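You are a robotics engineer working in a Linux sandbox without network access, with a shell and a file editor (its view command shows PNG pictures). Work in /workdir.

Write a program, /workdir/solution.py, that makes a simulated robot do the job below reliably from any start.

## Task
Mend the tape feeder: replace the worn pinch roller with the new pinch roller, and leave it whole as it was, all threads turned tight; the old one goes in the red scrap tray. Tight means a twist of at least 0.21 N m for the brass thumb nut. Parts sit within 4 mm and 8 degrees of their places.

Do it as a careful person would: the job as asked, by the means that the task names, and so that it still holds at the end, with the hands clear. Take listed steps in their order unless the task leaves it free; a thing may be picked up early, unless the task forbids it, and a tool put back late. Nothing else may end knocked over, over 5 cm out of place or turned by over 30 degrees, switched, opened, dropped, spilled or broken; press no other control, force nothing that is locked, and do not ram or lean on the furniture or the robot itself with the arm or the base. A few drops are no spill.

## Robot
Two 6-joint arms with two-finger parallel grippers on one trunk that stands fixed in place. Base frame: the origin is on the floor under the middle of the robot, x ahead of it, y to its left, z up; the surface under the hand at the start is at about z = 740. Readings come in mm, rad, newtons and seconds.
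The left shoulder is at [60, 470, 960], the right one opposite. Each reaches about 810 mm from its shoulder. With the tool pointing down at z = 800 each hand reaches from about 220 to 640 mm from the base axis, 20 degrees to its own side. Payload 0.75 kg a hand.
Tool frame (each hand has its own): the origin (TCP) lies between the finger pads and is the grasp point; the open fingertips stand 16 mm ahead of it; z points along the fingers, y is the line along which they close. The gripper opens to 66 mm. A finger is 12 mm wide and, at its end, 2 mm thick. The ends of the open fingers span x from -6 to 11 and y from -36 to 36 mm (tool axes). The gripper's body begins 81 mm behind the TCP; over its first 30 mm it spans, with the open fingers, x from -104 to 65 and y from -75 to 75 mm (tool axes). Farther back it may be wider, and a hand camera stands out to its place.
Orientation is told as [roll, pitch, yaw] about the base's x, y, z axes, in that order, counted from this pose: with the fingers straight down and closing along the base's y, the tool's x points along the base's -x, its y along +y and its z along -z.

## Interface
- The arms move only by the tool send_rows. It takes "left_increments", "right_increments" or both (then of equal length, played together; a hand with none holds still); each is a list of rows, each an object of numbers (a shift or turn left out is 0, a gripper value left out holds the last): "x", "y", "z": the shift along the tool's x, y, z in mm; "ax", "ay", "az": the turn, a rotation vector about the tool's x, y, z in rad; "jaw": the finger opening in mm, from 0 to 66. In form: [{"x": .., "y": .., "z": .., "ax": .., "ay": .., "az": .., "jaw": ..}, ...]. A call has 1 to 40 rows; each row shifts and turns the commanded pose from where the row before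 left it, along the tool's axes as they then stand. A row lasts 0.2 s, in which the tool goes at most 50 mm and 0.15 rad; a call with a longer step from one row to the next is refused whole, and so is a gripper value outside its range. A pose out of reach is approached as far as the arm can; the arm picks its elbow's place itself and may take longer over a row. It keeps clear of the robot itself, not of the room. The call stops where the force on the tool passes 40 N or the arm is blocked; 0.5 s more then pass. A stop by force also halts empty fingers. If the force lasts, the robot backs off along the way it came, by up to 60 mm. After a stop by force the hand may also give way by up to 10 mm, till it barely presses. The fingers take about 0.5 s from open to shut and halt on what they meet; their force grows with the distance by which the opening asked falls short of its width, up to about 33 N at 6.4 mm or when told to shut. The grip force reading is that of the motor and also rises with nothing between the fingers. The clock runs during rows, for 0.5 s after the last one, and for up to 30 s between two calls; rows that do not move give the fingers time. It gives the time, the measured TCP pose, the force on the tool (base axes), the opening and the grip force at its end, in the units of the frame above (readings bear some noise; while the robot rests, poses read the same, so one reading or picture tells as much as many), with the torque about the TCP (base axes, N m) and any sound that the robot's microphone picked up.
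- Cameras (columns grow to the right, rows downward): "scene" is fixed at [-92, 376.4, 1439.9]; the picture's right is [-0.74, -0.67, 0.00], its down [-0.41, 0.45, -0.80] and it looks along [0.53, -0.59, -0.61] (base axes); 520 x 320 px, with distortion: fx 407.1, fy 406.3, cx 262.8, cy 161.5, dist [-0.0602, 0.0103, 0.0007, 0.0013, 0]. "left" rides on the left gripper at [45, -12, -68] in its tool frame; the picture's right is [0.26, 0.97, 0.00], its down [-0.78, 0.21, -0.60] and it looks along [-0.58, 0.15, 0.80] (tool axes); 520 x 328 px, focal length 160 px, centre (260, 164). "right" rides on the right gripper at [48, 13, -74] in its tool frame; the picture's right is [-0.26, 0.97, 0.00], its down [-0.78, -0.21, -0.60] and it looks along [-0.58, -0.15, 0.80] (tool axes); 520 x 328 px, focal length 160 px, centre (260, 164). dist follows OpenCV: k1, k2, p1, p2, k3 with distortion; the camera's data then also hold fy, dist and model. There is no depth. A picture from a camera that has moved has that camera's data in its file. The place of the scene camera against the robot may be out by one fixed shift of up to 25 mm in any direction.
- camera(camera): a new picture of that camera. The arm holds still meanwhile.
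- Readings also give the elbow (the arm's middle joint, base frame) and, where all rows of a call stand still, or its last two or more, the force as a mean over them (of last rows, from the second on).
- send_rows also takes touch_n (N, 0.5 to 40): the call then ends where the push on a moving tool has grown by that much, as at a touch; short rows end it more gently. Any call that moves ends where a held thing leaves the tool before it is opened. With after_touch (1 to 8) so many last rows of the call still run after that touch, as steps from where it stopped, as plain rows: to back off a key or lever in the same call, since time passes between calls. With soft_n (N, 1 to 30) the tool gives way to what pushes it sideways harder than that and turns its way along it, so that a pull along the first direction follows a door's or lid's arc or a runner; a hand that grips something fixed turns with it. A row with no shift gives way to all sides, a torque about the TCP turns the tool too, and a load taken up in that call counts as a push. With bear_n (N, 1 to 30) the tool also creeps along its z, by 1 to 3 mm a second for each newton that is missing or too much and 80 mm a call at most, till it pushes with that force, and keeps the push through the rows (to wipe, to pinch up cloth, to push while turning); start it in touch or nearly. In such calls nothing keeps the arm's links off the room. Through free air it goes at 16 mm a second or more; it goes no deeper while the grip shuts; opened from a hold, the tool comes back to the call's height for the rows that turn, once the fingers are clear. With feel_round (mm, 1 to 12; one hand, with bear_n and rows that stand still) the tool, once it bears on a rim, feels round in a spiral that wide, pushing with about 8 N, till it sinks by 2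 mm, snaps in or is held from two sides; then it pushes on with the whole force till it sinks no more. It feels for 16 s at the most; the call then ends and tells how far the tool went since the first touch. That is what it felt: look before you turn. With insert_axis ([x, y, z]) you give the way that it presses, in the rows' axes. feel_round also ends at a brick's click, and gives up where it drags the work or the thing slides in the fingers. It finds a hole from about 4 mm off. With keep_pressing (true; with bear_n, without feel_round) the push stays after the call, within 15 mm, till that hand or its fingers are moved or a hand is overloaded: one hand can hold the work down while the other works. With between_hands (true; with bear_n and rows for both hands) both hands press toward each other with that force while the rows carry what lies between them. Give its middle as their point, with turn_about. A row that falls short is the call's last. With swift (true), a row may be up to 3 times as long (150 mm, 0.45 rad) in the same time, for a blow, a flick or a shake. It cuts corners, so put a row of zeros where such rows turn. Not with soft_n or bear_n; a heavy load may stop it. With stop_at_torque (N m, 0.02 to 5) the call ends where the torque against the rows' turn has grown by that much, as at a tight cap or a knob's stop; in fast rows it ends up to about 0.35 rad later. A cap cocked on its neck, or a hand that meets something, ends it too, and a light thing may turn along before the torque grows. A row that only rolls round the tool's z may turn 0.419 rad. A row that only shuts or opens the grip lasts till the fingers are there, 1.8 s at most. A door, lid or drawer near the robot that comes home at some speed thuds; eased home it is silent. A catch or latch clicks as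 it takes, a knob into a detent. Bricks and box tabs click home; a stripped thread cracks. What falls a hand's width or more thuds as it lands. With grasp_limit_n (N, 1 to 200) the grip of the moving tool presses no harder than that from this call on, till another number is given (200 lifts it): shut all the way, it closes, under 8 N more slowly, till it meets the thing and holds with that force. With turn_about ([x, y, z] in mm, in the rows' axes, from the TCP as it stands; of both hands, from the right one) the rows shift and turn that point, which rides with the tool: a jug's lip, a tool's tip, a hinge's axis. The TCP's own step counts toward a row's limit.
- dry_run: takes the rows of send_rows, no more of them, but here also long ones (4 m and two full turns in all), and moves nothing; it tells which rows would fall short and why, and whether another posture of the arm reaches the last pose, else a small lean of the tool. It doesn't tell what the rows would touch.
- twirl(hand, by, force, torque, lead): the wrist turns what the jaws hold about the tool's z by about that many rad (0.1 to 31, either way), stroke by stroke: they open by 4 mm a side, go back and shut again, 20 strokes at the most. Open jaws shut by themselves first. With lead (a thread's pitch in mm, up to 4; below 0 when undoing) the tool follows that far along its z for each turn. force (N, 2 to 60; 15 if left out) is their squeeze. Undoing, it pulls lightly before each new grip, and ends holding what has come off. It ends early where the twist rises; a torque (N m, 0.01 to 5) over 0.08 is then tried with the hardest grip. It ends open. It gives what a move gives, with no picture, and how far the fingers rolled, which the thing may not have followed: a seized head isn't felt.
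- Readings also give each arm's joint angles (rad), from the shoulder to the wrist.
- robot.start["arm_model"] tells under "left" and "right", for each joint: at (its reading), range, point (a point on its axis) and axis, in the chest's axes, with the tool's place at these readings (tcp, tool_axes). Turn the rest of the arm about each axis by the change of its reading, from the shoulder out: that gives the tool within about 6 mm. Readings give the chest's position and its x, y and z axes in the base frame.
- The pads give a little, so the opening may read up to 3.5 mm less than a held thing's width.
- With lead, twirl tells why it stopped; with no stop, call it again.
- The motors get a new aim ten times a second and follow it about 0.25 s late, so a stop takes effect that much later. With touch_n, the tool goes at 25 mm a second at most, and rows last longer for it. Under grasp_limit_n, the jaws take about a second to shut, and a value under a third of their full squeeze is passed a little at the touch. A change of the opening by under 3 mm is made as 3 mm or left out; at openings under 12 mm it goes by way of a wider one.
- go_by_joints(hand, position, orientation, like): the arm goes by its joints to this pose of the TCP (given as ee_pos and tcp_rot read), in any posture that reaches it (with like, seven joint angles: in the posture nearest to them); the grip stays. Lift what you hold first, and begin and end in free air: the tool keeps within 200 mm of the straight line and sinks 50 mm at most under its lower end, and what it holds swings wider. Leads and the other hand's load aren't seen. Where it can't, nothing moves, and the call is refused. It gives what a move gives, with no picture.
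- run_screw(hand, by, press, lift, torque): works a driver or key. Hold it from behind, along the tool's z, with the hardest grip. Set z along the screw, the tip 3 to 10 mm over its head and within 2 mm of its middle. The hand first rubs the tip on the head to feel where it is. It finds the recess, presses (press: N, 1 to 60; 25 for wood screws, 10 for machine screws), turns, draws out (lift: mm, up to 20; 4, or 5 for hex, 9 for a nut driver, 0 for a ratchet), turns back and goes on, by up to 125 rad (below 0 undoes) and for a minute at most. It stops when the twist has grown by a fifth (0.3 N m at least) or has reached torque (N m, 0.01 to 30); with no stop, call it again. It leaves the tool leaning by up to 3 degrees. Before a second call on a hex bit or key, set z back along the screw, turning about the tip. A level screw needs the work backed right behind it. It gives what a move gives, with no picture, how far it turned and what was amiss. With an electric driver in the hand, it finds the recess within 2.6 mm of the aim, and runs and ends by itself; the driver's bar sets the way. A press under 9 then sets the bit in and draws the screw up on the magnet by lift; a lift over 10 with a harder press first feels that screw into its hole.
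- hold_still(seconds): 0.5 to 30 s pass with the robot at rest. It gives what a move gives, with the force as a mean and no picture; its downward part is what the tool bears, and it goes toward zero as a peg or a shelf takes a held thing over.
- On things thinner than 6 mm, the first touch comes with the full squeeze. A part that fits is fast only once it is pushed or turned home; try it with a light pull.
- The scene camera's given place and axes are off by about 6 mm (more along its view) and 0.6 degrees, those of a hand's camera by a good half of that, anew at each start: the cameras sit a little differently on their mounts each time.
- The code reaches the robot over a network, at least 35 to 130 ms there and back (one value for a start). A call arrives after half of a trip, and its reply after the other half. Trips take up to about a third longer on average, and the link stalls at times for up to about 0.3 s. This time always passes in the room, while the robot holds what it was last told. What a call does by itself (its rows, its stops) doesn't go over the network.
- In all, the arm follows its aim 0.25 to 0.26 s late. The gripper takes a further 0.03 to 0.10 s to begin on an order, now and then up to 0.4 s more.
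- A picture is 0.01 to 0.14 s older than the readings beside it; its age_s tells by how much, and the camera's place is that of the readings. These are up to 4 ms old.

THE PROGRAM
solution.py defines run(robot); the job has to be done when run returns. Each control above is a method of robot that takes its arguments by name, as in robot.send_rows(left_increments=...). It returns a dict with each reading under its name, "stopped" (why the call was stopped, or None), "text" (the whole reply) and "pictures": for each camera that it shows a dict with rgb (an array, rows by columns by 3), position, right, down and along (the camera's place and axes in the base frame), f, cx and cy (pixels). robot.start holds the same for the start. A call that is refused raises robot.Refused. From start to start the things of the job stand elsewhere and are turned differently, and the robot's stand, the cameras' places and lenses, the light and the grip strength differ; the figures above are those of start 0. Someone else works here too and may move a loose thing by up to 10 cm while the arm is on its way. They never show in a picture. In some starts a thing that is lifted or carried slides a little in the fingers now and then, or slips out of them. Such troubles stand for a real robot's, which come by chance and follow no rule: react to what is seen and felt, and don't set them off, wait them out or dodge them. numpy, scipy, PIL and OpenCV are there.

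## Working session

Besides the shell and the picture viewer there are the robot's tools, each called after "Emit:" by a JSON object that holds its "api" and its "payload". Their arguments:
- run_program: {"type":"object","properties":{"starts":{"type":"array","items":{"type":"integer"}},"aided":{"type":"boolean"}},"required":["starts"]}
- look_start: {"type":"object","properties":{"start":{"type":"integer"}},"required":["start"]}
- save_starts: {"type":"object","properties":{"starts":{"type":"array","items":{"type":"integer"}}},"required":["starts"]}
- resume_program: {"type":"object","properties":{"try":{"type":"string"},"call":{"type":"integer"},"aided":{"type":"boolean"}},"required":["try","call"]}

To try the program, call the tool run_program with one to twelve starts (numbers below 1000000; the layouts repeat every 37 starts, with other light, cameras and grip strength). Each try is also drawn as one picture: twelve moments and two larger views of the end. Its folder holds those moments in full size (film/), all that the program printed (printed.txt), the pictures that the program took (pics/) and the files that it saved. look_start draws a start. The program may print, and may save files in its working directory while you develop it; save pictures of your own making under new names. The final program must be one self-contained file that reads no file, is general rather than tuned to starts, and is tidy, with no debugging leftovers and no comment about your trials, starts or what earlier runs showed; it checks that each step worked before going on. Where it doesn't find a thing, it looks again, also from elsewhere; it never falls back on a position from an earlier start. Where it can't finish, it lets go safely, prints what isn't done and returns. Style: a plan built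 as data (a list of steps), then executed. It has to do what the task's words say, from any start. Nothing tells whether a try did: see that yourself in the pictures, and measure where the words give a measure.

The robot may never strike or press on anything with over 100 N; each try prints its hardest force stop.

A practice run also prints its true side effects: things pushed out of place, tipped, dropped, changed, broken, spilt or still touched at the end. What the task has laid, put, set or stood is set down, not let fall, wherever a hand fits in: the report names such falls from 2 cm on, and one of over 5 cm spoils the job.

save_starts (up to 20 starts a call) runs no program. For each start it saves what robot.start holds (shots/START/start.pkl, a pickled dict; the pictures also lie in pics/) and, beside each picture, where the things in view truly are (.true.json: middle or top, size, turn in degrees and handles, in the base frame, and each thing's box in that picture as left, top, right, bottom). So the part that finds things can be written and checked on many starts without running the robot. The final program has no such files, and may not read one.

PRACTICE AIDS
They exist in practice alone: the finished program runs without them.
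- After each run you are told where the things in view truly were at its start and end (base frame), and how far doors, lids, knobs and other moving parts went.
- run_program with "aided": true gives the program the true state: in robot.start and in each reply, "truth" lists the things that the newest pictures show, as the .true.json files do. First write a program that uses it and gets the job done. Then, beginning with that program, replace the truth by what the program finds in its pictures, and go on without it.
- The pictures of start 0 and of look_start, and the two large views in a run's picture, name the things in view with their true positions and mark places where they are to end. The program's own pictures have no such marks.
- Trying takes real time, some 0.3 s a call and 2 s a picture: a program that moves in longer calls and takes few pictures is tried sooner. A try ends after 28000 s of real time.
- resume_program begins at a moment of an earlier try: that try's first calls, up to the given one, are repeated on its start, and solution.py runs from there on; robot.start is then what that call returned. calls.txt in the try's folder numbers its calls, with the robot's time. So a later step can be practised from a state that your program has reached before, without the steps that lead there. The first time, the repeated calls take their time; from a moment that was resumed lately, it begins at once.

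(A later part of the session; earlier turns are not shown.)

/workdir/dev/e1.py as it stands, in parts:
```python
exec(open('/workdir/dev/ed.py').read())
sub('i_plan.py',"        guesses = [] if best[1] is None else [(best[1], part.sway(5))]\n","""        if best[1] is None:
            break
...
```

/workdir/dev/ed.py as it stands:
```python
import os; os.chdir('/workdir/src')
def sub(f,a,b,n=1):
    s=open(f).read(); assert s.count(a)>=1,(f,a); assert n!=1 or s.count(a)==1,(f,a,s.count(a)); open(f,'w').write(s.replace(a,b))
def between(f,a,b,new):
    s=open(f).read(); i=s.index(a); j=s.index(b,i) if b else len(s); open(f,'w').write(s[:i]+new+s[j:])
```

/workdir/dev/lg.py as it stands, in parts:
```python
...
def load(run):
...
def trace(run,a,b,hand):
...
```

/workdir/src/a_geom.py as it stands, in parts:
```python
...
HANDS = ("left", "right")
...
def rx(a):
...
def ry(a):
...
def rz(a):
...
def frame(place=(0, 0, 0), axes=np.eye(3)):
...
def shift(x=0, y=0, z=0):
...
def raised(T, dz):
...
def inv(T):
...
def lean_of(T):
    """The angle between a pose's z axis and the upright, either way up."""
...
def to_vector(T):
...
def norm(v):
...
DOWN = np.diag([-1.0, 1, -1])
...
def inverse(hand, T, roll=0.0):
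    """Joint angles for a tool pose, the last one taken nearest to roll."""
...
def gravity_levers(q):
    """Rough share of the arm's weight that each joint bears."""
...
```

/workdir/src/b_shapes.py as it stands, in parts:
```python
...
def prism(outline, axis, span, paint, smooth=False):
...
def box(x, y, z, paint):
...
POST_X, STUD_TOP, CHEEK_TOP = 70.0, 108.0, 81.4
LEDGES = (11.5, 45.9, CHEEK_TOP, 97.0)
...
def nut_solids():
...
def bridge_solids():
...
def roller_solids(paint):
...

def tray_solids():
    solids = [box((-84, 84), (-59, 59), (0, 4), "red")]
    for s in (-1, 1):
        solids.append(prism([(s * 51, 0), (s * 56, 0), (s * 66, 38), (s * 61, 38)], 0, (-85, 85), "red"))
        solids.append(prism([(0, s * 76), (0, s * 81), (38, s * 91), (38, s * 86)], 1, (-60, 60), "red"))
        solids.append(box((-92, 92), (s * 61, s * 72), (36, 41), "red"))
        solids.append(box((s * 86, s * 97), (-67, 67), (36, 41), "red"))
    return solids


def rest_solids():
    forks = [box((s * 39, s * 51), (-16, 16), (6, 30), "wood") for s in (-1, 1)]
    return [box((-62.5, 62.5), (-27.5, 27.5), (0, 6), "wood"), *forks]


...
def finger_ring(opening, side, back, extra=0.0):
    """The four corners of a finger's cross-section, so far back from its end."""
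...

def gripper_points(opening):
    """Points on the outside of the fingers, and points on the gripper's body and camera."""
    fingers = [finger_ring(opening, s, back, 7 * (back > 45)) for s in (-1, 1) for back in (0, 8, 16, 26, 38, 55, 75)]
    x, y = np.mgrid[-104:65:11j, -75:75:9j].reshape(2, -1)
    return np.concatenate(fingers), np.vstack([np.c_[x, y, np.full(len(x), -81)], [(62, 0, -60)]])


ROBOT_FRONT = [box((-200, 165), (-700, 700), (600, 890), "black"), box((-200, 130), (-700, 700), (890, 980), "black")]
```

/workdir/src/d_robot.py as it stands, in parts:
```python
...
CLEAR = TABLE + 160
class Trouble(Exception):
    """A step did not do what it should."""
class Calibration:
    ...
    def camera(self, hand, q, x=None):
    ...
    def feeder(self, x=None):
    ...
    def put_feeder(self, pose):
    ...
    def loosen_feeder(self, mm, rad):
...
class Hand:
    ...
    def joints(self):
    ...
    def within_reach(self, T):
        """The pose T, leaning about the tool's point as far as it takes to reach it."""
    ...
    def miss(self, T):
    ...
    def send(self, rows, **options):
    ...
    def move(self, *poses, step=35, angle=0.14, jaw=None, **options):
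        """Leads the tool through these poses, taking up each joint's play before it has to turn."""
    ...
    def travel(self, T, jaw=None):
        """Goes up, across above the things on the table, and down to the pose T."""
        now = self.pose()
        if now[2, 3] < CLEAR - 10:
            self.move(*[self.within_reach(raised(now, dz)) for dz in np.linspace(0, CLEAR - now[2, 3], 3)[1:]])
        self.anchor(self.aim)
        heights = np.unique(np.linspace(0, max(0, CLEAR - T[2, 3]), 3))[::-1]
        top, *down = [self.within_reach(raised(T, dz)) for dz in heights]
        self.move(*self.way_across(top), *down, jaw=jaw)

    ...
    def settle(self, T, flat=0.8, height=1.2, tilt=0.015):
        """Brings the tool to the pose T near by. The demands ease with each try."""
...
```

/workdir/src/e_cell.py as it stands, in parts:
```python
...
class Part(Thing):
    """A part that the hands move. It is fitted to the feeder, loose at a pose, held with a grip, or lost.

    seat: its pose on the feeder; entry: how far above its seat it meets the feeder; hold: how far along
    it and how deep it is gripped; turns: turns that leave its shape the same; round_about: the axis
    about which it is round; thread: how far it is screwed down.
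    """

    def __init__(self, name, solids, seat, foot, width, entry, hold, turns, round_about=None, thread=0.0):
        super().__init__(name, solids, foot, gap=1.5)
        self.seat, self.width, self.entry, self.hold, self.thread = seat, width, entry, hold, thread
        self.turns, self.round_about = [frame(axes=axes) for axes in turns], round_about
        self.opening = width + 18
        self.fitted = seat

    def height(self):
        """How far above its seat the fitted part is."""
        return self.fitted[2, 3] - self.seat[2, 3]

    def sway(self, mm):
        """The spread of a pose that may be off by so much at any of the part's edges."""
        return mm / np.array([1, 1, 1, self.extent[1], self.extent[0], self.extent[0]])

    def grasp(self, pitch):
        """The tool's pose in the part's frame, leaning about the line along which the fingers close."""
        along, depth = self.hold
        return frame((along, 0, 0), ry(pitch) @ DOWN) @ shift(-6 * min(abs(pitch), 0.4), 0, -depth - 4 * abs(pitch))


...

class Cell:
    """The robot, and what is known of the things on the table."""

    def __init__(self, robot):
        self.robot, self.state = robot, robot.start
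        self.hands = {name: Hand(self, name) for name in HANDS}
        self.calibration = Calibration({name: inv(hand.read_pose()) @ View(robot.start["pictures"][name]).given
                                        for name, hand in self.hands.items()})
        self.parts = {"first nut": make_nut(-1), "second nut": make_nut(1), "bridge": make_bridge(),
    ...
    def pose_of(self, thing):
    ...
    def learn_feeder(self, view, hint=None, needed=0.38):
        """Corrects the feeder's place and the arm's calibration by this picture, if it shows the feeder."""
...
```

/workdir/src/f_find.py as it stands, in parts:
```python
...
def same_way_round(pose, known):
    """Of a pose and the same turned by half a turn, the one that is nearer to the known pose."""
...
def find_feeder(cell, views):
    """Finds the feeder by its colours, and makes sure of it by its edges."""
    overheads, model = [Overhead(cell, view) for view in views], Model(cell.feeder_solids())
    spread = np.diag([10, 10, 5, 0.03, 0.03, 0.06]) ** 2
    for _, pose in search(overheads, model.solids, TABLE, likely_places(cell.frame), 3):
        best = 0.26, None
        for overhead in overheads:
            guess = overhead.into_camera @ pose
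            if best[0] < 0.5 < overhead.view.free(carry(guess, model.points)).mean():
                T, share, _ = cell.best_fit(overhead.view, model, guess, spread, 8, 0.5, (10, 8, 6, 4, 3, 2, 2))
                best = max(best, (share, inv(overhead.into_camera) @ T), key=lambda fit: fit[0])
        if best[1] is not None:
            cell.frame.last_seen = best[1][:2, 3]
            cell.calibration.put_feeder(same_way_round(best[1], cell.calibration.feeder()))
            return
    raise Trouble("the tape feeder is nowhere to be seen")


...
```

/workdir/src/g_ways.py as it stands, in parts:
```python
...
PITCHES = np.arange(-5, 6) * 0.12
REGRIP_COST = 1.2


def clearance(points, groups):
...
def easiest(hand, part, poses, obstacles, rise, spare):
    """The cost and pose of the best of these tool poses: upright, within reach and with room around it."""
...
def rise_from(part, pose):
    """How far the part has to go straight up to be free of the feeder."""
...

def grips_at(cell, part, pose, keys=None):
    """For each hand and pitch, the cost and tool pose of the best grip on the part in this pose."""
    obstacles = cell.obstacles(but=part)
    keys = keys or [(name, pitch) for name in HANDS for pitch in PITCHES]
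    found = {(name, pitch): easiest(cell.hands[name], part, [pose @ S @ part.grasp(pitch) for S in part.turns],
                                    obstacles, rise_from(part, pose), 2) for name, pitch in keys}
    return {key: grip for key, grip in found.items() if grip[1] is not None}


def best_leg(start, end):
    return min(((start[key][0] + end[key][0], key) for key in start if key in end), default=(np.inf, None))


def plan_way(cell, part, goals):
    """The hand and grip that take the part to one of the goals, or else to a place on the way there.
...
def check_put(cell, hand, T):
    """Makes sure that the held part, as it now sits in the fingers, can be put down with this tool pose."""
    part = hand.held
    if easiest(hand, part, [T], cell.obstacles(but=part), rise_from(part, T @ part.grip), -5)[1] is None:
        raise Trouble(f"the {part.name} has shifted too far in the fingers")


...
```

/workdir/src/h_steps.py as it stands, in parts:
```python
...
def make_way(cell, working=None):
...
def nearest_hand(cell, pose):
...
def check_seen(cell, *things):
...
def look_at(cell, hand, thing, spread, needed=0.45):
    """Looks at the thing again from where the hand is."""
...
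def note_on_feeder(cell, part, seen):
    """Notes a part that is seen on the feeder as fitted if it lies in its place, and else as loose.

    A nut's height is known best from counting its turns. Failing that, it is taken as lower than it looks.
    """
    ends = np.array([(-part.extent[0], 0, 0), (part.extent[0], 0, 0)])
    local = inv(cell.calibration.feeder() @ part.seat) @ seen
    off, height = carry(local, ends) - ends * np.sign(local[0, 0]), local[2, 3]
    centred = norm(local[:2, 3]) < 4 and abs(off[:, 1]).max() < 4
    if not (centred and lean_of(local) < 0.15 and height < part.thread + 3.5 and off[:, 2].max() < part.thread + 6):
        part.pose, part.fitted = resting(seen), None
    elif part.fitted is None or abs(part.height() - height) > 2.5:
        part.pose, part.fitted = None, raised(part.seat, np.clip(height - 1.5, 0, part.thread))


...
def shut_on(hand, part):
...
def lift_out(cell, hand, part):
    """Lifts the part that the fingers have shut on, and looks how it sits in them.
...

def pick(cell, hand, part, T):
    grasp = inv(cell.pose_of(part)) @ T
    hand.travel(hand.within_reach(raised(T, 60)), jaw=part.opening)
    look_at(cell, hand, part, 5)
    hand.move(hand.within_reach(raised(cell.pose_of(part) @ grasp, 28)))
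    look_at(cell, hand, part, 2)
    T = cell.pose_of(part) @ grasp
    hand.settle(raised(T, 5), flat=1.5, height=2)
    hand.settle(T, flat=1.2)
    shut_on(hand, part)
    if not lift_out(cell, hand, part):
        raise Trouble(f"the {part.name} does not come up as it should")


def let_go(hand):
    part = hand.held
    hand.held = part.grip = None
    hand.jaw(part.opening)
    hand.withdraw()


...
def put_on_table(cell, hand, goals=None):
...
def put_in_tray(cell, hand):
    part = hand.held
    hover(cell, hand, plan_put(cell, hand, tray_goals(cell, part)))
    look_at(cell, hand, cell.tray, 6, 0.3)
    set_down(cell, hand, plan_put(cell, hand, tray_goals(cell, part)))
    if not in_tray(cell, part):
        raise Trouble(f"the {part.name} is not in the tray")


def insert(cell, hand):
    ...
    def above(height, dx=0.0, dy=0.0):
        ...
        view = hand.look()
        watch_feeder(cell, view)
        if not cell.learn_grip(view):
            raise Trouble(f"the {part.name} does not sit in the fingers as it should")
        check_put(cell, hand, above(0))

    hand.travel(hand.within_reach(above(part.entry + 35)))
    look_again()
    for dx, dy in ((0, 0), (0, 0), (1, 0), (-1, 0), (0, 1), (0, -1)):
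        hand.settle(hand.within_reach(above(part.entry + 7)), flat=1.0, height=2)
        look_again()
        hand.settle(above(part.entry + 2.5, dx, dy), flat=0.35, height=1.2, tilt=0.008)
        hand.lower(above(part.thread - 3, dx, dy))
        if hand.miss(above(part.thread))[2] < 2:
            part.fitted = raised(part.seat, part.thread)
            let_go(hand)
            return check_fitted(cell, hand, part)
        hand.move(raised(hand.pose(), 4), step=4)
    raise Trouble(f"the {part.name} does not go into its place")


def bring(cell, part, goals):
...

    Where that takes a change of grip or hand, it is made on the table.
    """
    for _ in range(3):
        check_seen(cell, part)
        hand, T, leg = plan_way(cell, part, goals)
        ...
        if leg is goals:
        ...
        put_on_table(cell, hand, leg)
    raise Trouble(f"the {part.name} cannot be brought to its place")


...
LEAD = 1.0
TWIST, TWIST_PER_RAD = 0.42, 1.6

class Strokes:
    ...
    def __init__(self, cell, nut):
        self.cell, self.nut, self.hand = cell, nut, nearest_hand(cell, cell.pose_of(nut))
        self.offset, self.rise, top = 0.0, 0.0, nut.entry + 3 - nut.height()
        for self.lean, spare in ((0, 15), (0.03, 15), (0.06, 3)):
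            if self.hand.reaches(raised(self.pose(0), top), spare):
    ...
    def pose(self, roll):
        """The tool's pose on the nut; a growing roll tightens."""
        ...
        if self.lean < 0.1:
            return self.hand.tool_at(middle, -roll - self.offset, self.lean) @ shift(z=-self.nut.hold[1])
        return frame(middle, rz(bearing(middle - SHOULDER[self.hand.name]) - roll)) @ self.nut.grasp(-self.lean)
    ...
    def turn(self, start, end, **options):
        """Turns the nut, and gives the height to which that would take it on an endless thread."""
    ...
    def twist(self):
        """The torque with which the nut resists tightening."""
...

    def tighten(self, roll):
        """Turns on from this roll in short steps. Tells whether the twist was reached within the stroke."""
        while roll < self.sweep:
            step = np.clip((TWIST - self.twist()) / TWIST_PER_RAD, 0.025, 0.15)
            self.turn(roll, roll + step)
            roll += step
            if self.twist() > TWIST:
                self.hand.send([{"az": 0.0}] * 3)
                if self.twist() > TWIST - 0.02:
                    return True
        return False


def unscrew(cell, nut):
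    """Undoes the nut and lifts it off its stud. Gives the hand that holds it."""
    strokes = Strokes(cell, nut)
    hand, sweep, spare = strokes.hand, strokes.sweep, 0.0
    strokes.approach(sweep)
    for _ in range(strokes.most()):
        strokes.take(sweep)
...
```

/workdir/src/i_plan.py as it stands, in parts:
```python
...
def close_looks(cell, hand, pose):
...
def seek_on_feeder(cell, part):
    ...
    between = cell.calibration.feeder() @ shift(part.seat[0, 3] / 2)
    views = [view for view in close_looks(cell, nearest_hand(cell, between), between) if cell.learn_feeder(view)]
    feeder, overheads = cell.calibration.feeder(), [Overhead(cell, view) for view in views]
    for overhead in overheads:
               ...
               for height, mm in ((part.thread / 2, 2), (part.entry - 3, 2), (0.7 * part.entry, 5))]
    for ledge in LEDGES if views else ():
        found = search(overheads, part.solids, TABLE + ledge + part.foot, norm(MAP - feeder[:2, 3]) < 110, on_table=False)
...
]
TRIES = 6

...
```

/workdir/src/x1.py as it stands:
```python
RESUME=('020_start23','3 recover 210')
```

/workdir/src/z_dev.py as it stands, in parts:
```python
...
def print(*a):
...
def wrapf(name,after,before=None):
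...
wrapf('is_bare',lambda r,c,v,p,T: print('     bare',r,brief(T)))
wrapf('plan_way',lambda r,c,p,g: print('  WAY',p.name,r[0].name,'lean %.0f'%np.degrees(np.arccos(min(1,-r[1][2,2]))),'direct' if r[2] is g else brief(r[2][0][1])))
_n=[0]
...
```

```bash
cd /workdir; cp -r src src_027; python3 - <<'E'
exec(open('/workdir/dev/ed.py').read())
between('b_shapes.py','def tray_solids','def rest_solids','''def tray_solids():
    solids = [box((-74.5, 74.5), (-49.5, 49.5), (0, 4), "red")]
    for s in (-1, 1):
        solids.append(prism([(s * 49.5, 0), (s * 53.5, 0), (s * 61.5, 35.5), (s * 57.5, 35.5)], 0, (-82.5, 82.5), "red"))
        solids.append(prism([(0, s * 74.5), (0, s * 78.5), (35.5, s * 86.5), (35.5, s * 82.5)], 1, (-57.5, 57.5), "red"))
        solids.append(box((-86, 86), (s * 57.5, s * 66), (34.5, 38.5), "red"))
        solids.append(box((s * 82.5, s * 91), (-61, 61), (34.5, 38.5), "red"))
    return solids


''')
between('b_shapes.py','def gripper_points','ROBOT_FRONT','''def gripper_points(opening):
    """Points on the outside of the fingers, and points on the gripper's body and camera."""
    rings = np.array([finger_ring(opening, side, back, 7 * (back > 45))
                      for side in (-1, 1) for back in (0, 5, 10, 16, 23, 30, 38, 55, 75)])
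    fingers = np.concatenate([rings, (rings[:, ::2] + rings[:, 1::2]) / 2], 1).reshape(-1, 3)
    x, y = np.mgrid[-104:65:11j, -75:75:9j].reshape(2, -1)
    return fingers, np.vstack([np.c_[x, y, np.full(len(x), -81)], [(62, 0, -60)]])


''')
# parts
sub('e_cell.py','''    seat: its pose on the feeder; entry: how far above its seat it meets the feeder; hold: how far along
    it and how deep it is gripped; turns: turns that leave its shape the same; round_about: the axis
    about which it is round; thread: how far it is screwed down.
''','''    seat: its pose on the feeder; entry: how far above its seat it meets the feeder; holds: how far along
    it the fingers may go, the best place first; depth: how far above its middle the tool's point stays;
    turns: turns that leave its shape the same; round_about: the axis about which it is round;
    thread: how far it is screwed down.
''')
sub('e_cell.py','entry, hold, turns, round_about=None, thread=0.0):','entry, holds, depth, turns, round_about=None, thread=0.0):')
sub('e_cell.py','''        self.seat, self.width, self.entry, self.hold, self.thread = seat, width, entry, hold, thread
        self.turns, self.round_about = [frame(axes=axes) for axes in turns], round_about
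        self.opening = width + 18
        self.fitted = seat
''','''        self.seat, self.width, self.entry, self.thread = seat, width, entry, thread
        self.holds, self.depth, self.opening = holds, depth, width + 18
        self.turns, self.round_about = [frame(axes=axes) for axes in turns], round_about
        self.fitted, self.failed_grips = seat, []
''')
between('e_cell.py','    def grasp(self, pitch)','class Cell','''    def grasp(self, pitch, hold=0):
        """The tool's pose in the part's frame, leaning about the line along which the fingers close."""
        place = frame((self.holds[hold], 0, 0), ry(pitch) @ DOWN)
        return place @ shift(-6 * min(abs(pitch), 0.4), 0, -self.depth - 4 * abs(pitch))


def make_nut(side):
    return Part("thumb nut", nut_solids(), shift(side * POST_X, 0, 103), foot=6.0, width=27.0, entry=11.0,
                holds=[0], depth=13.3, turns=[rz(k * np.pi / 8) for k in range(16)], round_about=2, thread=6.0)


def make_bridge():
    return Part("pressure bridge", bridge_solids(), shift(z=92), foot=17.0, width=27.5, entry=21.0,
                holds=[-20, 3], depth=8.0, turns=[rz(0), rz(np.pi)])


def make_roller(name, paint):
    turns = [rz(end) @ rx(spin) for end in (0, np.pi) for spin in np.arange(-4, 5) * 0.12]
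    return Part(name, roller_solids(paint), shift(z=66), foot=17.9, width=35.5, entry=31.0,
                holds=[3, -15], depth=8.0, turns=turns, round_about=0)


''')
sub('h_steps.py','shift(z=-self.nut.hold[1])','shift(z=-self.nut.depth)')
between('g_ways.py','def grips_at','def best_leg','''def grips_at(cell, part, pose):
    """For each hand, pitch and hold, the cost and tool pose of the best grip on the part in this pose."""
    obstacles, found = cell.obstacles(but=part), {}
    for name, pitch, hold in itertools.product(HANDS, PITCHES, range(len(part.holds))):
        poses = [pose @ S @ part.grasp(pitch, hold) for S in part.turns]
        cost, T = easiest(cell.hands[name], part, poses, obstacles, rise_from(part, pose), 2)
        if T is not None:
            failures = sum(norm(to_vector(inv(T) @ failed) / (10, 10, 10, 0.3, 0.3, 0.3)) < 1 for failed in part.failed_grips)
            found[name, pitch, hold] = cost + 0.2 * hold + 0.7 * failures, T
    return found


def grip_cost(cell, hand, part, pose, T, spare):
    """The cost of this one tool pose, with the part in this pose."""
    return easiest(hand, part, [T], cell.obstacles(but=part), rise_from(part, pose), spare)[0]


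''')
sub('g_ways.py','''    part = hand.held
    if easiest(hand, part, [T], cell.obstacles(but=part), rise_from(part, T @ part.grip), -5)[1] is None:
''','''    part = hand.held
    if np.isinf(grip_cost(cell, hand, part, T @ part.grip, T, -5)):
''')
between('h_steps.py','def pick(','def let_go','''def close_in(cell, hand, part, T):
    """Comes down toward the grip T, looking at the part.

    Gives the corrected grip, or None if the part has proved too hemmed in for it.
    """
    grasp, planned = inv(cell.pose_of(part)) @ T, grip_cost(cell, hand, part, cell.pose_of(part), T, 0)
    hand.travel(hand.within_reach(raised(T, 60)), jaw=part.opening)
    look_at(cell, hand, part, 5)
    hand.move(hand.within_reach(raised(cell.pose_of(part) @ grasp, 28)))
    look_at(cell, hand, part, 2)
    T = cell.pose_of(part) @ grasp
    return T if grip_cost(cell, hand, part, cell.pose_of(part), T, -2) < planned + 0.4 else None


def pick(cell, hand, part, T):
    part.failed_grips.append(T)
    hand.settle(raised(T, 5), flat=1.5, height=2)
    hand.settle(T, flat=1.2)
    shut_on(hand, part)
    part.failed_grips.clear()
    if not lift_out(cell, hand, part):
        raise Trouble(f"the {part.name} does not come up as it should")


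''')
between('h_steps.py','''    for _ in range(3):
        check_seen(cell, part)''','''    raise Trouble(f"the {part.name} cannot be brought''','''    for _ in range(6):
        check_seen(cell, part)
        hand, T, leg = plan_way(cell, part, goals)
        make_way(cell, hand)
        T = close_in(cell, hand, part, T)
        if T is not None:
            pick(cell, hand, part, T)
            if leg is goals:
                return hand
            put_on_table(cell, hand, leg)
''')
sub('h_steps.py','''    for dx, dy in ((0, 0), (0, 0), (1, 0), (-1, 0), (0, 1), (0, -1)):
''','''    for k, (dx, dy) in enumerate(((0, 0), (0, 0), (1, 0), (-1, 0), (0, 1), (0, -1), (0, 0))):
''')
sub('h_steps.py','''if hand.miss(above(part.thread))[2] < 2:''','''if hand.miss(above(part.thread))[2] < (0.4 + 0.2 * k if part.thread else 2):''')
sub('h_steps.py','''    look_at(cell, hand, cell.tray, 6, 0.3)''','''    look_at(cell, hand, cell.tray, 7, 0.3)''')
sub('h_steps.py','''        self.offset, self.rise, top = 0.0, 0.0, nut.entry + 3 - nut.height()
''','''        self.offset, self.rise, self.wanted, top = 0.0, 0.0, TWIST, nut.entry + 3 - nut.height()
''')
between('h_steps.py','    def tighten','def unscrew','''    def tighten(self, roll):
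        """Turns on from this roll in short steps. Tells whether the twist was reached within the stroke.

        Where the fingers slip round a nut that is nearly that tight, the next stroke asks for a little less.
        """
        while roll < self.sweep:
            step = np.clip((self.wanted - self.twist()) / TWIST_PER_RAD, 0.025, 0.15)
            self.turn(roll, roll + step)
            roll += step
            if self.twist() > self.wanted:
                self.hand.send([{"az": 0.0}] * 3)
                if self.twist() > self.wanted - 0.02:
                    return True
        if self.twist() > LEAST_TWIST - 0.05:
            self.wanted = max(LEAST_TWIST, self.wanted - 0.03)
        return False


''')
sub('h_steps.py','TWIST, TWIST_PER_RAD = 0.42, 1.6','TWIST, LEAST_TWIST, TWIST_PER_RAD = 0.42, 0.33, 1.6')
sub('f_find.py','''            cell.frame.last_seen = best[1][:2, 3]
            cell.calibration.put_feeder(same_way_round(best[1], cell.calibration.feeder()))
            return
''','''            known = cell.calibration.feeder()
            seen, cell.frame.last_seen = same_way_round(best[1], known), best[1][:2, 3]
            moved = to_vector(inv(known) @ seen)
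            if cell.calibrated and norm(moved[:2]) < 12 and abs(moved[5]) < 0.1:
                return cell.calibration.loosen_feeder(4, 0.03)
            return cell.calibration.put_feeder(seen)
''')
sub('i_plan.py','''    views = [view for view in close_looks(cell, nearest_hand(cell, between), between) if cell.learn_feeder(view)]
    feeder,''','''    views = list(close_looks(cell, nearest_hand(cell, between), between))
    views = [view for view in views if cell.learn_feeder(view)] or views
    feeder,''')
sub('i_plan.py','for ledge in LEDGES if views else ():','for ledge in LEDGES:')
sub('i_plan.py','TRIES = 6','TRIES = 9')
sub('z_dev.py',"_n=[0]","wrapf('close_in',lambda r,c,h,p,T: print('  CLOSE_IN',r is not None,'cost %.2f'%grip_cost(c,h,p,c.pose_of(p),T if r is None else r,-2)))\n_n=[0]")
sub('z_dev.py',"'direct' if r[2] is g","'grasp',(inv(c.pose_of(p))@r[1])[:3,3].round(),'direct' if r[2] is g")
E
cd src; ./mk; grep -n "\.hold\b\|hold\[" *.py; awk 'length>125' [a-i]_*.py
```

```text
            failures = sum(norm(to_vector(inv(T) @ failed) / (10, 10, 10, 0.3, 0.3, 0.3)) < 1 for failed in part.failed_grips)
```

```bash
cd /workdir; python3 - <<'E'
exec(open('/workdir/dev/ed.py').read())
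sub('g_ways.py','''            failures = sum(norm(to_vector(inv(T) @ failed) / (10, 10, 10, 0.3, 0.3, 0.3)) < 1 for failed in part.failed_grips)
            found[name, pitch, hold] = cost + 0.2 * hold + 0.7 * failures, T
''','''            failures = sum(norm(to_vector(inv(T) @ failed) / ALIKE) < 1 for failed in part.failed_grips)
            found[name, pitch, hold] = cost + 0.3 * hold + 0.7 * failures, T
''')
sub('g_ways.py','REGRIP_COST = 1.2\n','REGRIP_COST = 1.2\nALIKE = (10, 10, 10, 0.3, 0.3, 0.3)\n')
E
cd src; echo "RESUME=('027_start28','6')" > x1.py; ./mk x1.py
```

```text
(no output)
```

Emit:
{"api": "resume_program", "payload": {"try": "027_start28", "call": 414, "aided": true}}

```text
start 28: the program ran to its end; ended at 1588 s after 794 calls; force stops 0; side effects: none; picture: runs/028_start28/film.png
truly, at the start (base frame, mm): tape feeder frame middle [363.0, -52.0, 794.0], turned -120.0 degrees; drive roller middle [363.0, -52.0, 772.0], turned -120.0 degrees; new pinch roller middle [572.0, -4.0, 758.0], turned -92.0 degrees; pressure bridge middle [363.0, -52.0, 826.0], turned -120.0 degrees; brass thumb nut middle [398.0, 9.0, 843.0], turned -120.0 degrees; brass thumb nut middle [328.0, -113.0, 843.0], turned -120.0 degrees; worn pinch roller middle [363.0, -52.0, 806.0], turned -120.0 degrees; red scrap tray top [387.0, -314.0, 744.0], turned -163.0 degrees; red scrap tray middle [387.0, -314.0, 760.0], turned -163.0 degrees; leaflet middle [741.0, -257.0, 873.0], turned -100.0 degrees; roller rest middle [525.0, 50.0, 755.0], turned -90.0 degrees; cotton word block middle [510.0, -715.0, 755.0], turned -84.0 degrees
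truly, at the end (base frame, mm): tape feeder frame middle [363.0, -52.0, 794.0], turned -120.0 degrees; drive roller middle [363.0, -52.0, 772.0], turned -120.0 degrees; new pinch roller middle [363.0, -51.0, 806.0], turned -120.0 degrees; pressure bridge middle [363.0, -52.0, 826.0], turned -120.0 degrees; brass thumb nut middle [398.0, 9.0, 843.0], turned -75.0 degrees; brass thumb nut middle [328.0, -112.0, 843.0], turned -88.0 degrees; worn pinch roller middle [385.0, -313.0, 762.0], turned -164.0 degrees; red scrap tray top [388.0, -314.0, 744.0], turned -163.0 degrees; red scrap tray middle [388.0, -314.0, 760.0], turned -163.0 degrees; square sign block middle [355.0, -720.0, 755.0], turned -104.0 degrees; aluminium spacer middle [430.0, -720.0, 751.0], turned -85.0 degrees
Trying to lay the new roller in the feeder: the new pinch roller is not where it was.
Trying to lay the new roller in the feeder: the arm was blocked.
Trying to lay the new roller in the feeder: the new pinch roller is not in its place.
Trying to screw the first thumb nut tight: the thumb nut is not where it was.
The feeder is mended.
```

```bash
cd /workdir/dev; python3 sum.py 028_start28; grep -n -E "MARK|Trying|WAY|CLOSE_IN" ../runs/028_start28/out.txt | cut -c1-200 | head -30; n=$(grep -n "arm was blocked" ../runs/028_start28/out.txt | tail -1 | cut -d: -f1); sed -n "$((n-22)),${n}p" ../runs/028_start28/out.txt | cut -c1-260
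```

```text
028_start28 OK tight 0.40/0.00 0.50/0.00 nudges mean 1.8 max 8 take z -1.6..1.4 back z -1.7..10.6 xy 1.5
    9 to lay the new roller in the feeder: the new pinch roller is not where it was.
    73 to lay the new roller in the feeder: the arm was blocked.
    188 to lay the new roller in the feeder: the new pinch roller is not in its place.
    391 to screw the first thumb nut tight: the thumb nut is not where it was.
2:==== MARK 6 call 414 t 642.8
4:  WAY new pinch roller right lean 25 grasp [-16.  -2.   9.] direct
9:Trying to lay the new roller in the feeder: the new pinch roller is not where it was.
10:==== MARK 6 recover 418 call 418 t 656.8
55:  WAY new pinch roller right lean 31 grasp [-17.   2.  10.] direct
63:  CLOSE_IN True cost 1.31
73:Trying to lay the new roller in the feeder: the arm was blocked.
74:==== MARK 6 recover 465 call 465 t 733.5
134:  WAY new pinch roller right lean 0 grasp [3. 0. 8.] direct
142:  CLOSE_IN True cost 0.01
188:Trying to lay the new roller in the feeder: the new pinch roller is not in its place.
189:==== MARK 6 recover 550 call 550 t 842.7
234:  WAY new pinch roller right lean 0 grasp [3. 0. 8.] direct
242:  CLOSE_IN True cost 0.00
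327:==== MARK 7 call 663 t 968.9
329:  WAY pressure bridge right lean 0 grasp [-20.   0.   8.] direct
337:  CLOSE_IN True cost 0.02
381:==== MARK 8 call 700 t 1007.0
383:  WAY thumb nut right lean 0 grasp [ 0.  0. 13.] direct
391:Trying to screw the first thumb nut tight: the thumb nut is not where it was.
392:==== MARK 8 recover 706 call 706 t 1013.6
436:  WAY thumb nut right lean 7 grasp [ 2. -1. 14.] direct
444:  CLOSE_IN True cost 0.09
790:==== MARK 9 call 1052 t 1374.3
792:  WAY thumb nut left lean 0 grasp [ 0.  0. 13.] direct
801:  CLOSE_IN True cost 0.00
993:==== MARK 10 call 1205 t 1578.9
     search brass [('0.79', (400, 164, 746, 0))]
     search white [('0.73', (552, -180, 757, 90))]
     search orange [('0.56', (560, -4, 758, 90))]
  MAP {'first nut': (476, -136, 746, 0), 'second nut': (400, 164, 746, 0), 'bridge': (552, -180, 757, 90), 'worn roller': (374, -314, 764, 16), 'new roller': (560, -4, 758, 90), 'tray': (376, -316, 740, 15), 'rest': (516, 48, 740, 90), 'leaflet': (738, -260, 7
  WAY new pinch roller right lean 31 grasp [-17.   2.  10.] direct
  travel r t 724.8 inF [ 129.2 -160.8   87.9] miss [-0.2 -2.2  0.4] [-0.2 -0.1 -0.2] lag [ -2   2 -18   5   5  -6] q6 -1.13 F [2.7, 2.1, 2.5] [-0.18, 0.17, 0.06] jaw 54.0 0.1
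  [pic 99 call 456 right]
     truth [363.0, -52.0, 794.0] -120.0 [('new pinch', [-146.1, 157.0, 18.0], -92.0, 0), ('pressure ', [11.5, 234.1, 11.0], -90.0, 0), ('brass thu', [-212.5, -71.9, 6.0], -117.0, 0), ('brass thu', [10.5, 145.8, 6.0], -150.0, 0), ('worn pinc', [215.0, 149.6, 22
     fit 2 share 0.76 [ 0.9 -3.1  1.2] [ 0.   0.5 -2.7]
  [pic 100 call 458 right]
     truth [363.0, -52.0, 794.0] -120.0 [('new pinch', [-146.1, 157.0, 18.0], -92.0, 0), ('pressure ', [11.5, 234.1, 11.0], -90.0, 0), ('brass thu', [-212.5, -71.9, 6.0], -117.0, 0), ('brass thu', [10.5, 145.8, 6.0], -150.0, 0), ('worn pinc', [215.0, 149.6, 22
     fit 2 share 0.76 [0. 0. 0.] [-0.   0.6 -0.3]
  CLOSE_IN True cost 1.31
  settle r t 727.2 inF [ 133.  -160.    33.8] miss [-1.   0.5  0. ] [ 0.   0.1 -0.1] lag [  1  -8 -16   0   2   2] q6 -1.09 F [-10.3, -7.7, 2.9] [-0.1, 0.19, 0.06] jaw 54.0 0.0
      nudge r t 728.0 inF [ 133.5 -160.5   29.6] miss [-0.4  0.7  0.8] [ 0.1 -0.1  0.1] lag [ -4  -6 -13   1  -2  -3] q6 -1.10 F [-12.2, -9.8, 3.4] [0.11, -0.1, -0.07] jaw 54.0 0.0
  settle r t 728.0 inF [ 133.5 -160.5   29.6] miss [-0.4  0.7  0.8] [ 0.1 -0.1  0.1] lag [ -4  -6 -13   1  -2  -3] q6 -1.10 F [-12.2, -9.8, 3.4] [0.11, -0.1, -0.07] jaw 54.0 0.0
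  lift True r t 731.6 inF [ 131.1 -159.7   29.6] miss [0. 0. 0.] [0. 0. 0.] lag [  1 -64  -5  -3   0  -1] q6 -1.10 F [2.8, 2.3, -4.1] [0.12, -0.15, -0.07] jaw 35.5 33.3
  [pic 101 call 464 right]
     truth [363.0, -52.0, 794.0] -120.0 [('new pinch', [-143.7, 154.9, 18.0], -92.0, 1), ('pressure ', [11.5, 234.1, 11.0], -90.0, 0), ('brass thu', [-212.5, -71.9, 6.0], -117.0, 0), ('brass thu', [10.5, 145.8, 6.0], -150.0, 0), ('worn pinc', [215.0, 149.6, 22
     fit 2 share 0.74 [-0.3 -0.1 -0.2] [0.  0.  0.1]
     grip True [-10.2  -0.1  16.9] z axis [-0.46 -0.   -0.89]
  [call 465 send_rows] stopped in row 5 (right hand): the arm was blocked; the commanded pose is now the measured one ['stopped in row 5 (right hand): the arm was blocked; the commanded pose is now the measured one']
Trying to lay the new roller in the feeder: the arm was blocked.
```

```bash
cd /workdir/dev; python3 -c "
from lg import *
trace('028_start28',457,472,'right')
" | cut -c1-250; sed -n 74,84p ../runs/028_start28/out.txt | cut -c1-250;  sed -n 160,188p ../runs/028_start28/out.txt | cut -c1-220
```

```text
457 send 2 t 725.9 inF [ 133.  -161.    59.4] aim [ 138.  -161.5   66.7] q [ 0.68  1.07  0.79  0.26  0.78 -1.1 ] lag [  3   0 -20  -5   0  14] F [-1.1, -1.5, 2.2] 54.0 
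458 camera
459 send 3 t 727.2 inF [ 133.  -160.    33.8] aim [ 138.4 -161.2   45.3] q [ 0.69  1.11  0.79  0.27  0.73 -1.09] lag [  1  -8 -16   0   2   2] F [-10.3, -7.7, 2.9] 54.0 
460 go_b 0 t 728.0 inF [ 133.5 -160.5   29.6] aim [ 138.4 -161.2   45.3] q [ 0.69  1.12  0.78  0.27  0.73 -1.1 ] lag [  1 -18 -11  -2   8   8] F [-12.2, -9.8, 3.4] 54.0 
461 send 2 t 729.7 inF [ 133.3 -161.    28.9] aim [ 140.4 -163.1   53.5] q [ 0.68  1.12  0.79  0.27  0.72 -1.1 ] lag [  1 -32  -8   1   3   3] F [1.7, 1.0, -0.5] 35.5 
462 send 3 t 730.9 inF [ 132.7 -160.8   29.1] aim [ 142.2 -164.    71. ] q [ 0.68  1.12  0.79  0.27  0.73 -1.1 ] lag [  1 -62  -2  -3   6   0] F [13.7, 12.0, -4.6] 35.5 
463 send 1 t 731.6 inF [ 131.1 -159.7   29.6] aim [ 142.2 -164.    74.3] q [ 0.68  1.11  0.79  0.27  0.74 -1.1 ] lag [  1 -64  -5  -3   0  -1] F [2.8, 2.3, -4.1] 35.5 
464 camera
465 send 5 t 733.5 inF [ 117.8 -156.5   83.1] aim [ 134.9 -160.8  202.1] q [ 0.68  1.05  0.7   0.22  0.99 -1.02] lag [   4 -151  -54   -9   27   26] F [-11.1, -8.9, -1.8] 35.5 stopped in row 5 (right hand): the arm was blocked; the commanded pose is 
466 send 6 t 737.7 inF [ 118.3 -156.   173.7] aim [ 121.3 -157.9  201.2] q [ 0.68  0.97  0.56  0.19  1.18 -0.97] lag [ -1 -23 -36   0  17   8] F [0.3, 0.3, -6.1] 35.5 
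467 go_b 0 t 738.5 inF [ 118.4 -157.5  179.1] aim [ 121.3 -157.9  201.2] q [ 0.68  0.97  0.54  0.19  1.2  -0.96] lag [ -1 -23 -19   6   4   0] F [-6.1, -4.2, -3.5] 35.5 
468 send 18 t 742.7 inF [-321.7 -278.9  158.3] aim [-322.5 -283.6  172.7] q [-0.15  0.01  2.22  0.5   0.57 -1.11] lag [ -9 -38   2  16  -9 -14] F [8.9, 0.7, -3.4] 35.5 
469 camera
470 send 4 t 744.2 inF [-322.3 -278.7   72.7] aim [-323.6 -281.6   73.1] q [-0.15  0.24  2.31  0.95  0.33 -1.62] lag [-3  1 -4 -6 -5 15] F [1.3, -0.4, 1.5] 35.5 
471 camera
==== MARK 6 recover 465 call 465 t 733.5
  travel r t 742.7 inF [-321.7 -278.9  158.3] miss [-1.2  1.7 -1.9] [-0.2  0.6  0.5] lag [ -9 -38   2  16  -9 -14] q6 -1.11 F [8.9, 0.7, -3.4] [-0.01, 0.15, 0.11] jaw 35.5 32.7
  [pic 102 call 469 right]
     truth [363.0, -52.0, 794.0] -120.0 [('new pinch', [311.3, 284.8, 148.0], -148.0, 14), ('pressure ', [11.5, 234.1, 11.0], -90.0, 0), ('brass thu', [-212.5, -71.9, 6.0], -117.0, 0), ('brass thu', [10.5, 145.8, 6.0], -150.0, 0), ('worn pinc', [215.
     bare True (445, -465, 758, 30)
  [pic 103 call 471 right]
     truth [363.0, -52.0, 794.0] -120.0 [('new pinch', [311.3, 284.8, 62.0], -148.0, 13), ('pressure ', [11.5, 234.1, 11.0], -90.0, 0), ('brass thu', [-212.5, -71.9, 6.0], -117.0, 0), ('brass thu', [10.5, 145.8, 6.0], -150.0, 0), ('worn pinc', [215.0
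     fit 2 share 0.74 [ 0.6 -0.1  0.1] [ 0.  -0.6  0.6]
     grip True [-10.8  -0.1  17.1] z axis [-0.45 -0.01 -0.89]
      step r t 747.7 inF [-324.1 -278.2   29.9] miss [-2.5  0.  -0.9] [-0.3  0.6  0.4] lag [ -4   1 -10  43   4 -39] q6 -1.93 F [-7.9, 0.4, 4.6] [-0.11, -0.06, 0.0] jaw 35.5 33.0
      step r t 748.5 inF [-322.5 -279.6   29.3] miss [-0.4  0.6  1.4] [-0.1 -0.1  0.5] lag [ -4   5 -10  14   3 -10] q6 -1.99 F [-9.6, 0.5, 9.0] [0.19, -0.21, 0.15] jaw 35.5 32.5
     truth [363.0, -52.0, 794.0] -120.0 [('new pinch', [0.1, -2.2, 107.0], -120.0, 13), ('pressure ', [11.5, 234.1, 11.0], -90.0, 0), ('brass thu', [-212.5, -71.9, 6.0], -117.0, 0), ('brass thu', [10.5, 145.8, 6.0], -150
     fit 12 share 0.59 [-0.1 -0.3  0.4] [ 0.1  0.  -0. ]
     fit 2 share 0.71 [-0.2  0.3  0.7] [ 0.   0.3 -0.1]
     grip True [ 2.  -0.5 12.9] z axis [-0.01  0.   -1.  ]
      nudge r t 824.5 inF [  1.5   0.7 111.5] miss [-0.4 -0.2 -0.9] [-0.3  0.2  0. ] lag [ -3 -10   4   1 -10  -4] q6 -0.09 F [1.1, 1.6, 2.5] [-0.21, 0.09, -0.02] jaw 35.5 33.2
      nudge r t 825.3 inF [  1.3   0.3 109.1] miss [-0.2 -0.6 -3.3] [-0.1  0.3  0.1] lag [ -1 -54  -2  -3  -1   4] q6 -0.10 F [7.7, 10.8, -3.2] [-0.19, 0.09, 0.02] jaw 35.5 32.9
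      nudge r t 826.1 inF [  1.2   0.  109.3] miss [-0.  -0.8 -3.1] [-0.1  0.2  0.1] lag [  4 -53 -14  -3   6   7] q6 -0.10 F [1.0, 1.9, -5.6] [0.24, -0.12, 0.01] jaw 35.5 32.7
      nudge r t 826.9 inF [  1.5   0.8 110.4] miss [-0.5 -0.2 -2. ] [-0.2  0.1  0.1] lag [  2 -53 -11  -1   2   4] q6 -0.09 F [-2.1, -0.7, -6.7] [0.21, -0.1, -0.01] jaw 35.5 33.2
      nudge r t 827.7 inF [  1.7   0.8 110.7] miss [-0.4 -0.1 -1.7] [-0.2  0.1  0.1] lag [ -3 -53  -5   0  -2   1] q6 -0.10 F [4.6, 6.8, -4.1] [-0.05, 0.04, -0.03] jaw 35.5 32.8
  settle r t 827.7 inF [  1.7   0.8 110.7] miss [-0.4 -0.1 -1.7] [-0.2  0.1  0.1] lag [ -3 -53  -5   0  -2   1] q6 -0.10 F [4.6, 6.8, -4.1] [-0.05, 0.04, -0.03] jaw 35.5 32.8
      step r t 828.9 inF [  1.7   0.4 108.1] miss [-0.1 -0.2 -0.6] [0.  0.1 0.2] lag [-2 -7 -1 -1 -3  4] q6 -0.10 F [0.6, 1.8, 1.4] [-0.21, 0.09, 0.01] jaw 35.5 33.1
      step r t 829.9 inF [  0.4   0.5 104.3] miss [-0.9 -1.3 -1.9] [-0.   0.1  0.2] lag [  3  -4 -11  -2   4   7] q6 -0.10 F [0.8, 2.7, 1.1] [-0.22, 0.14, -0.01] jaw 35.5 33.3
      step r t 830.9 inF [  1.3   0.5 100.2] miss [-0.4 -0.5 -2. ] [-0.2  0.3  0.2] lag [  3 -11 -10  -2  -6   7] q6 -0.10 F [-4.9, -5.6, -1.3] [-0.14, 0.03, 0.02] jaw 35.5 33.1
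      step r t 832.1 inF [ 0.9  0.6 97.2] miss [-0.7 -0.8 -1. ] [0.1 0.1 0.1] lag [ 3 -5 -8 -3  2  7] q6 -0.10 F [1.1, 0.6, 0.7] [-0.26, 0.1, -0.01] jaw 35.5 32.8
      step r t 833.1 inF [ 1.2  0.4 93.3] miss [-0.3 -0.6 -1.9] [0.1 0.1 0.1] lag [  3  -7 -17  -3   3   7] q6 -0.10 F [-2.0, -2.9, 0.7] [-0.18, 0.05, 0.02] jaw 35.5 33.0
      step r t 834.1 inF [ 2.2  0.3 90.7] miss [ 0.2  0.2 -0.6] [0.1 0.1 0.1] lag [  3  -8 -11  -3  -1   7] q6 -0.10 F [-4.3, -4.6, 0.4] [-0.25, 0.06, 0.01] jaw 35.5 32.6
      step r t 835.2 inF [ 1.5  0.1 88.1] miss [ 0.  -0.5 -0.6] [-0.   0.   0.2] lag [ 3 -7 -2  0 -2  7] q6 -0.10 F [0.3, 0.7, 2.3] [-0.21, 0.15, -0.01] jaw 35.5 33.1
      step r t 836.0 inF [ 0.7  0.1 84. ] miss [-0.4 -1.2 -2.1] [-0.4  0.2  0.2] lag [  3 -11  -2   1  -7   6] q6 -0.10 F [-0.2, -1.7, 1.1] [-0.18, 0.07, 0.01] jaw 35.5 32.7
      step r t 837.2 inF [ 1.3  0.2 81.4] miss [-0.1 -0.6 -0.6] [-0.2  0.1  0.2] lag [ 3 -8  0  2 -6  6] q6 -0.10 F [1.8, -0.7, 2.3] [-0.23, 0.16, 0.05] jaw 35.5 32.9
      step r t 838.0 inF [ 1.   0.1 78.8] miss [-0.2 -1.  -0.6] [-0.1  0.   0.2] lag [ 3 -6 -4  2 -2  6] q6 -0.10 F [2.6, 1.2, 3.8] [-0.15, 0.11, 0.03] jaw 35.5 33.2
      step r t 839.0 inF [ 2.6  0.3 78.4] miss [0.4 0.5 1.6] [ 0.2 -0.3  0.1] lag [  2  -3 -12   4  -1   4] q6 -0.09 F [-0.9, -2.4, 0.5] [-0.19, 0.1, 0.07] jaw 35.5 32.9
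      step r t 839.8 inF [ 2.9  0.2 78.3] miss [0.6 0.7 2.4] [ 0.2 -0.3  0.1] lag [ -3  -2 -11   4   0   4] q6 -0.09 F [1.3, 1.2, 7.1] [-0.09, 0.09, 0.05] jaw 35.5 32.4
  lower r t 839.8 inF [ 2.9  0.2 78.3] miss [0.6 0.7 2.4] [ 0.2 -0.3  0.1] lag [ -3  -2 -11   4   0   4] q6 -0.09 F [1.3, 1.2, 7.1] [-0.09, 0.09, 0.05] jaw 35.5 32.4
  [pic 120 call 550 right]
     truth [363.0, -52.0, 794.0] -120.0 [('new pinch', [-0.9, -0.5, 66.0], -120.0, 13), ('pressure ', [11.5, 234.1, 11.0], -90.0, 0), ('brass thu', [-212.5, -71.9, 6.0], -117.0, 0), ('brass thu', [10.5, 145.8, 6.0], -150
     fit 14 share 0.54 [ 0.  -0.   0.4] [ 0.1 -0.  -0. ]
     fit 2 share 0.65 [-1.2  1.7  3.7] [-0.   0.4 -1. ]
     seen new pinch roller [-1.2  1.7  3.7] False
Trying to lay the new roller in the feeder: the new pinch roller is not in its place.
```

```bash
cd /workdir/runs; for p in "new pinch" "pressure"; do grep -h "seen $p" 02[078]_*/out.txt | sed 's/.*\[//; s/\].*//' | awk '{printf "%s ", $3}'; echo; done; cd ../dev; cat > t26.py <<'E'
from lg import *
# lag of the shoulder after upward travels
out=[]
for d in sorted(glob.glob('/workdir/runs/027_*'))+['/workdir/runs/028_start28']:
    run=d.split('/')[-1]; L=load(run)
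    for i in range(1,len(L)-1):
        if L[i][0]!='send_rows' or L[i+1][0]!='go_by_joints' or not L[i][3]: continue
        for n in HANDS:
            rows=L[i][1].get(n+'_increments')
            if rows and max(norm([r.get(k,0) for k in 'xyz']) for r in rows)>22 and L[i+1][1]['hand']==n:
                def q(e): return inverse(n,frame(e[n+'_ee_pos'],Rotation.from_euler('xyz',e[n+'_tcp_rot']).as_matrix()@DOWN))
                prev=[e[2] for e in L[:i] if 'left_ee_pos' in e[2]][-1]
                out.append((gravity_levers(q(prev))[1],(L[i][3]['aim'][n]-q(L[i][2]))[1]*1000,bool(L[i][3]['held'][n])))
out=np.array(out)
for a in np.arange(.2,1.5,.1):
    for h in (0,1):
        m=(out[:,0]>=a)&(out[:,0]<a+.1)&(out[:,2]==h)
        if m.any(): print('%.1f held %d n %d lag mean %.0f min %.0f'%(a,h,m.sum(),out[m,1].mean(),out[m,1].min()))
E
python3 t26.py
```

```text
-0.4 0.1 0.4 0.1 0.7 0.8 0.6 0.6 1.7 0.7 3.2 0.8 0.9 0.3 1.3 2.3 2.4 0.4 -0.2 0.1 3.7 0.8 
-0.1 1.1 -0.1 -1. -0.7 0.7 0.8 -0. -0.2 0.6 1.2 0.2 0.2 1.1 0.7 -0.2 1. 0.1 0.4 -0.1 -0.7 1.1 
0.5 held 0 n 5 lag mean -23 min -26
0.5 held 1 n 3 lag mean -30 min -35
0.6 held 0 n 5 lag mean -28 min -33
0.6 held 1 n 6 lag mean -26 min -33
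0.7 held 0 n 8 lag mean -29 min -34
0.7 held 1 n 11 lag mean -32 min -39
0.8 held 0 n 6 lag mean -35 min -43
0.8 held 1 n 5 lag mean -38 min -43
0.9 held 0 n 7 lag mean -34 min -44
0.9 held 1 n 4 lag mean -40 min -43
1.0 held 0 n 14 lag mean -43 min -49
1.0 held 1 n 11 lag mean -47 min -55
1.1 held 0 n 7 lag mean -46 min -52
1.1 held 1 n 6 lag mean -47 min -51
1.2 held 0 n 15 lag mean -51 min -63
1.2 held 1 n 7 lag mean -48 min -55
1.3 held 0 n 12 lag mean -45 min -59
1.3 held 1 n 25 lag mean -49 min -73
1.4 held 0 n 4 lag mean -60 min -71
1.4 held 1 n 1 lag mean -69 min -69
```

```bash
cd /workdir; python3 - <<'E'
exec(open('/workdir/dev/ed.py').read())
sub('d_robot.py','''        """Goes up, across above the things on the table, and down to the pose T."""
        now = self.pose()
        if now[2, 3] < CLEAR - 10:
            self.move(*[self.within_reach(raised(now, dz)) for dz in np.linspace(0, CLEAR - now[2, 3], 3)[1:]])
''','''        """Goes up, across above the things on the table, and down to the pose T. A stretched arm rises slowly."""
        now, stretched = self.pose(), gravity_levers(self.joints())[1] > 1.3
        if now[2, 3] < CLEAR - 10:
            up = [self.within_reach(raised(now, dz)) for dz in np.linspace(0, CLEAR - now[2, 3], 3)[1:]]
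            self.move(*up, step=8 if stretched else 35)
''')
sub('h_steps.py','''    centred = norm(local[:2, 3]) < 4 and abs(off[:, 1]).max() < 4
    if not (centred and lean_of(local) < 0.15 and height < part.thread + 3.5 and off[:, 2].max() < part.thread + 6):
''','''    centred, highest = norm(local[:2, 3]) < 4 and abs(off[:, 1]).max() < 4, part.thread + max(3.5, part.entry / 5)
    if not (centred and lean_of(local) < 0.15 and height < highest and off[:, 2].max() < highest + 2.5):
''')
E
cd src; ./mk
```

```text
(no output)
```

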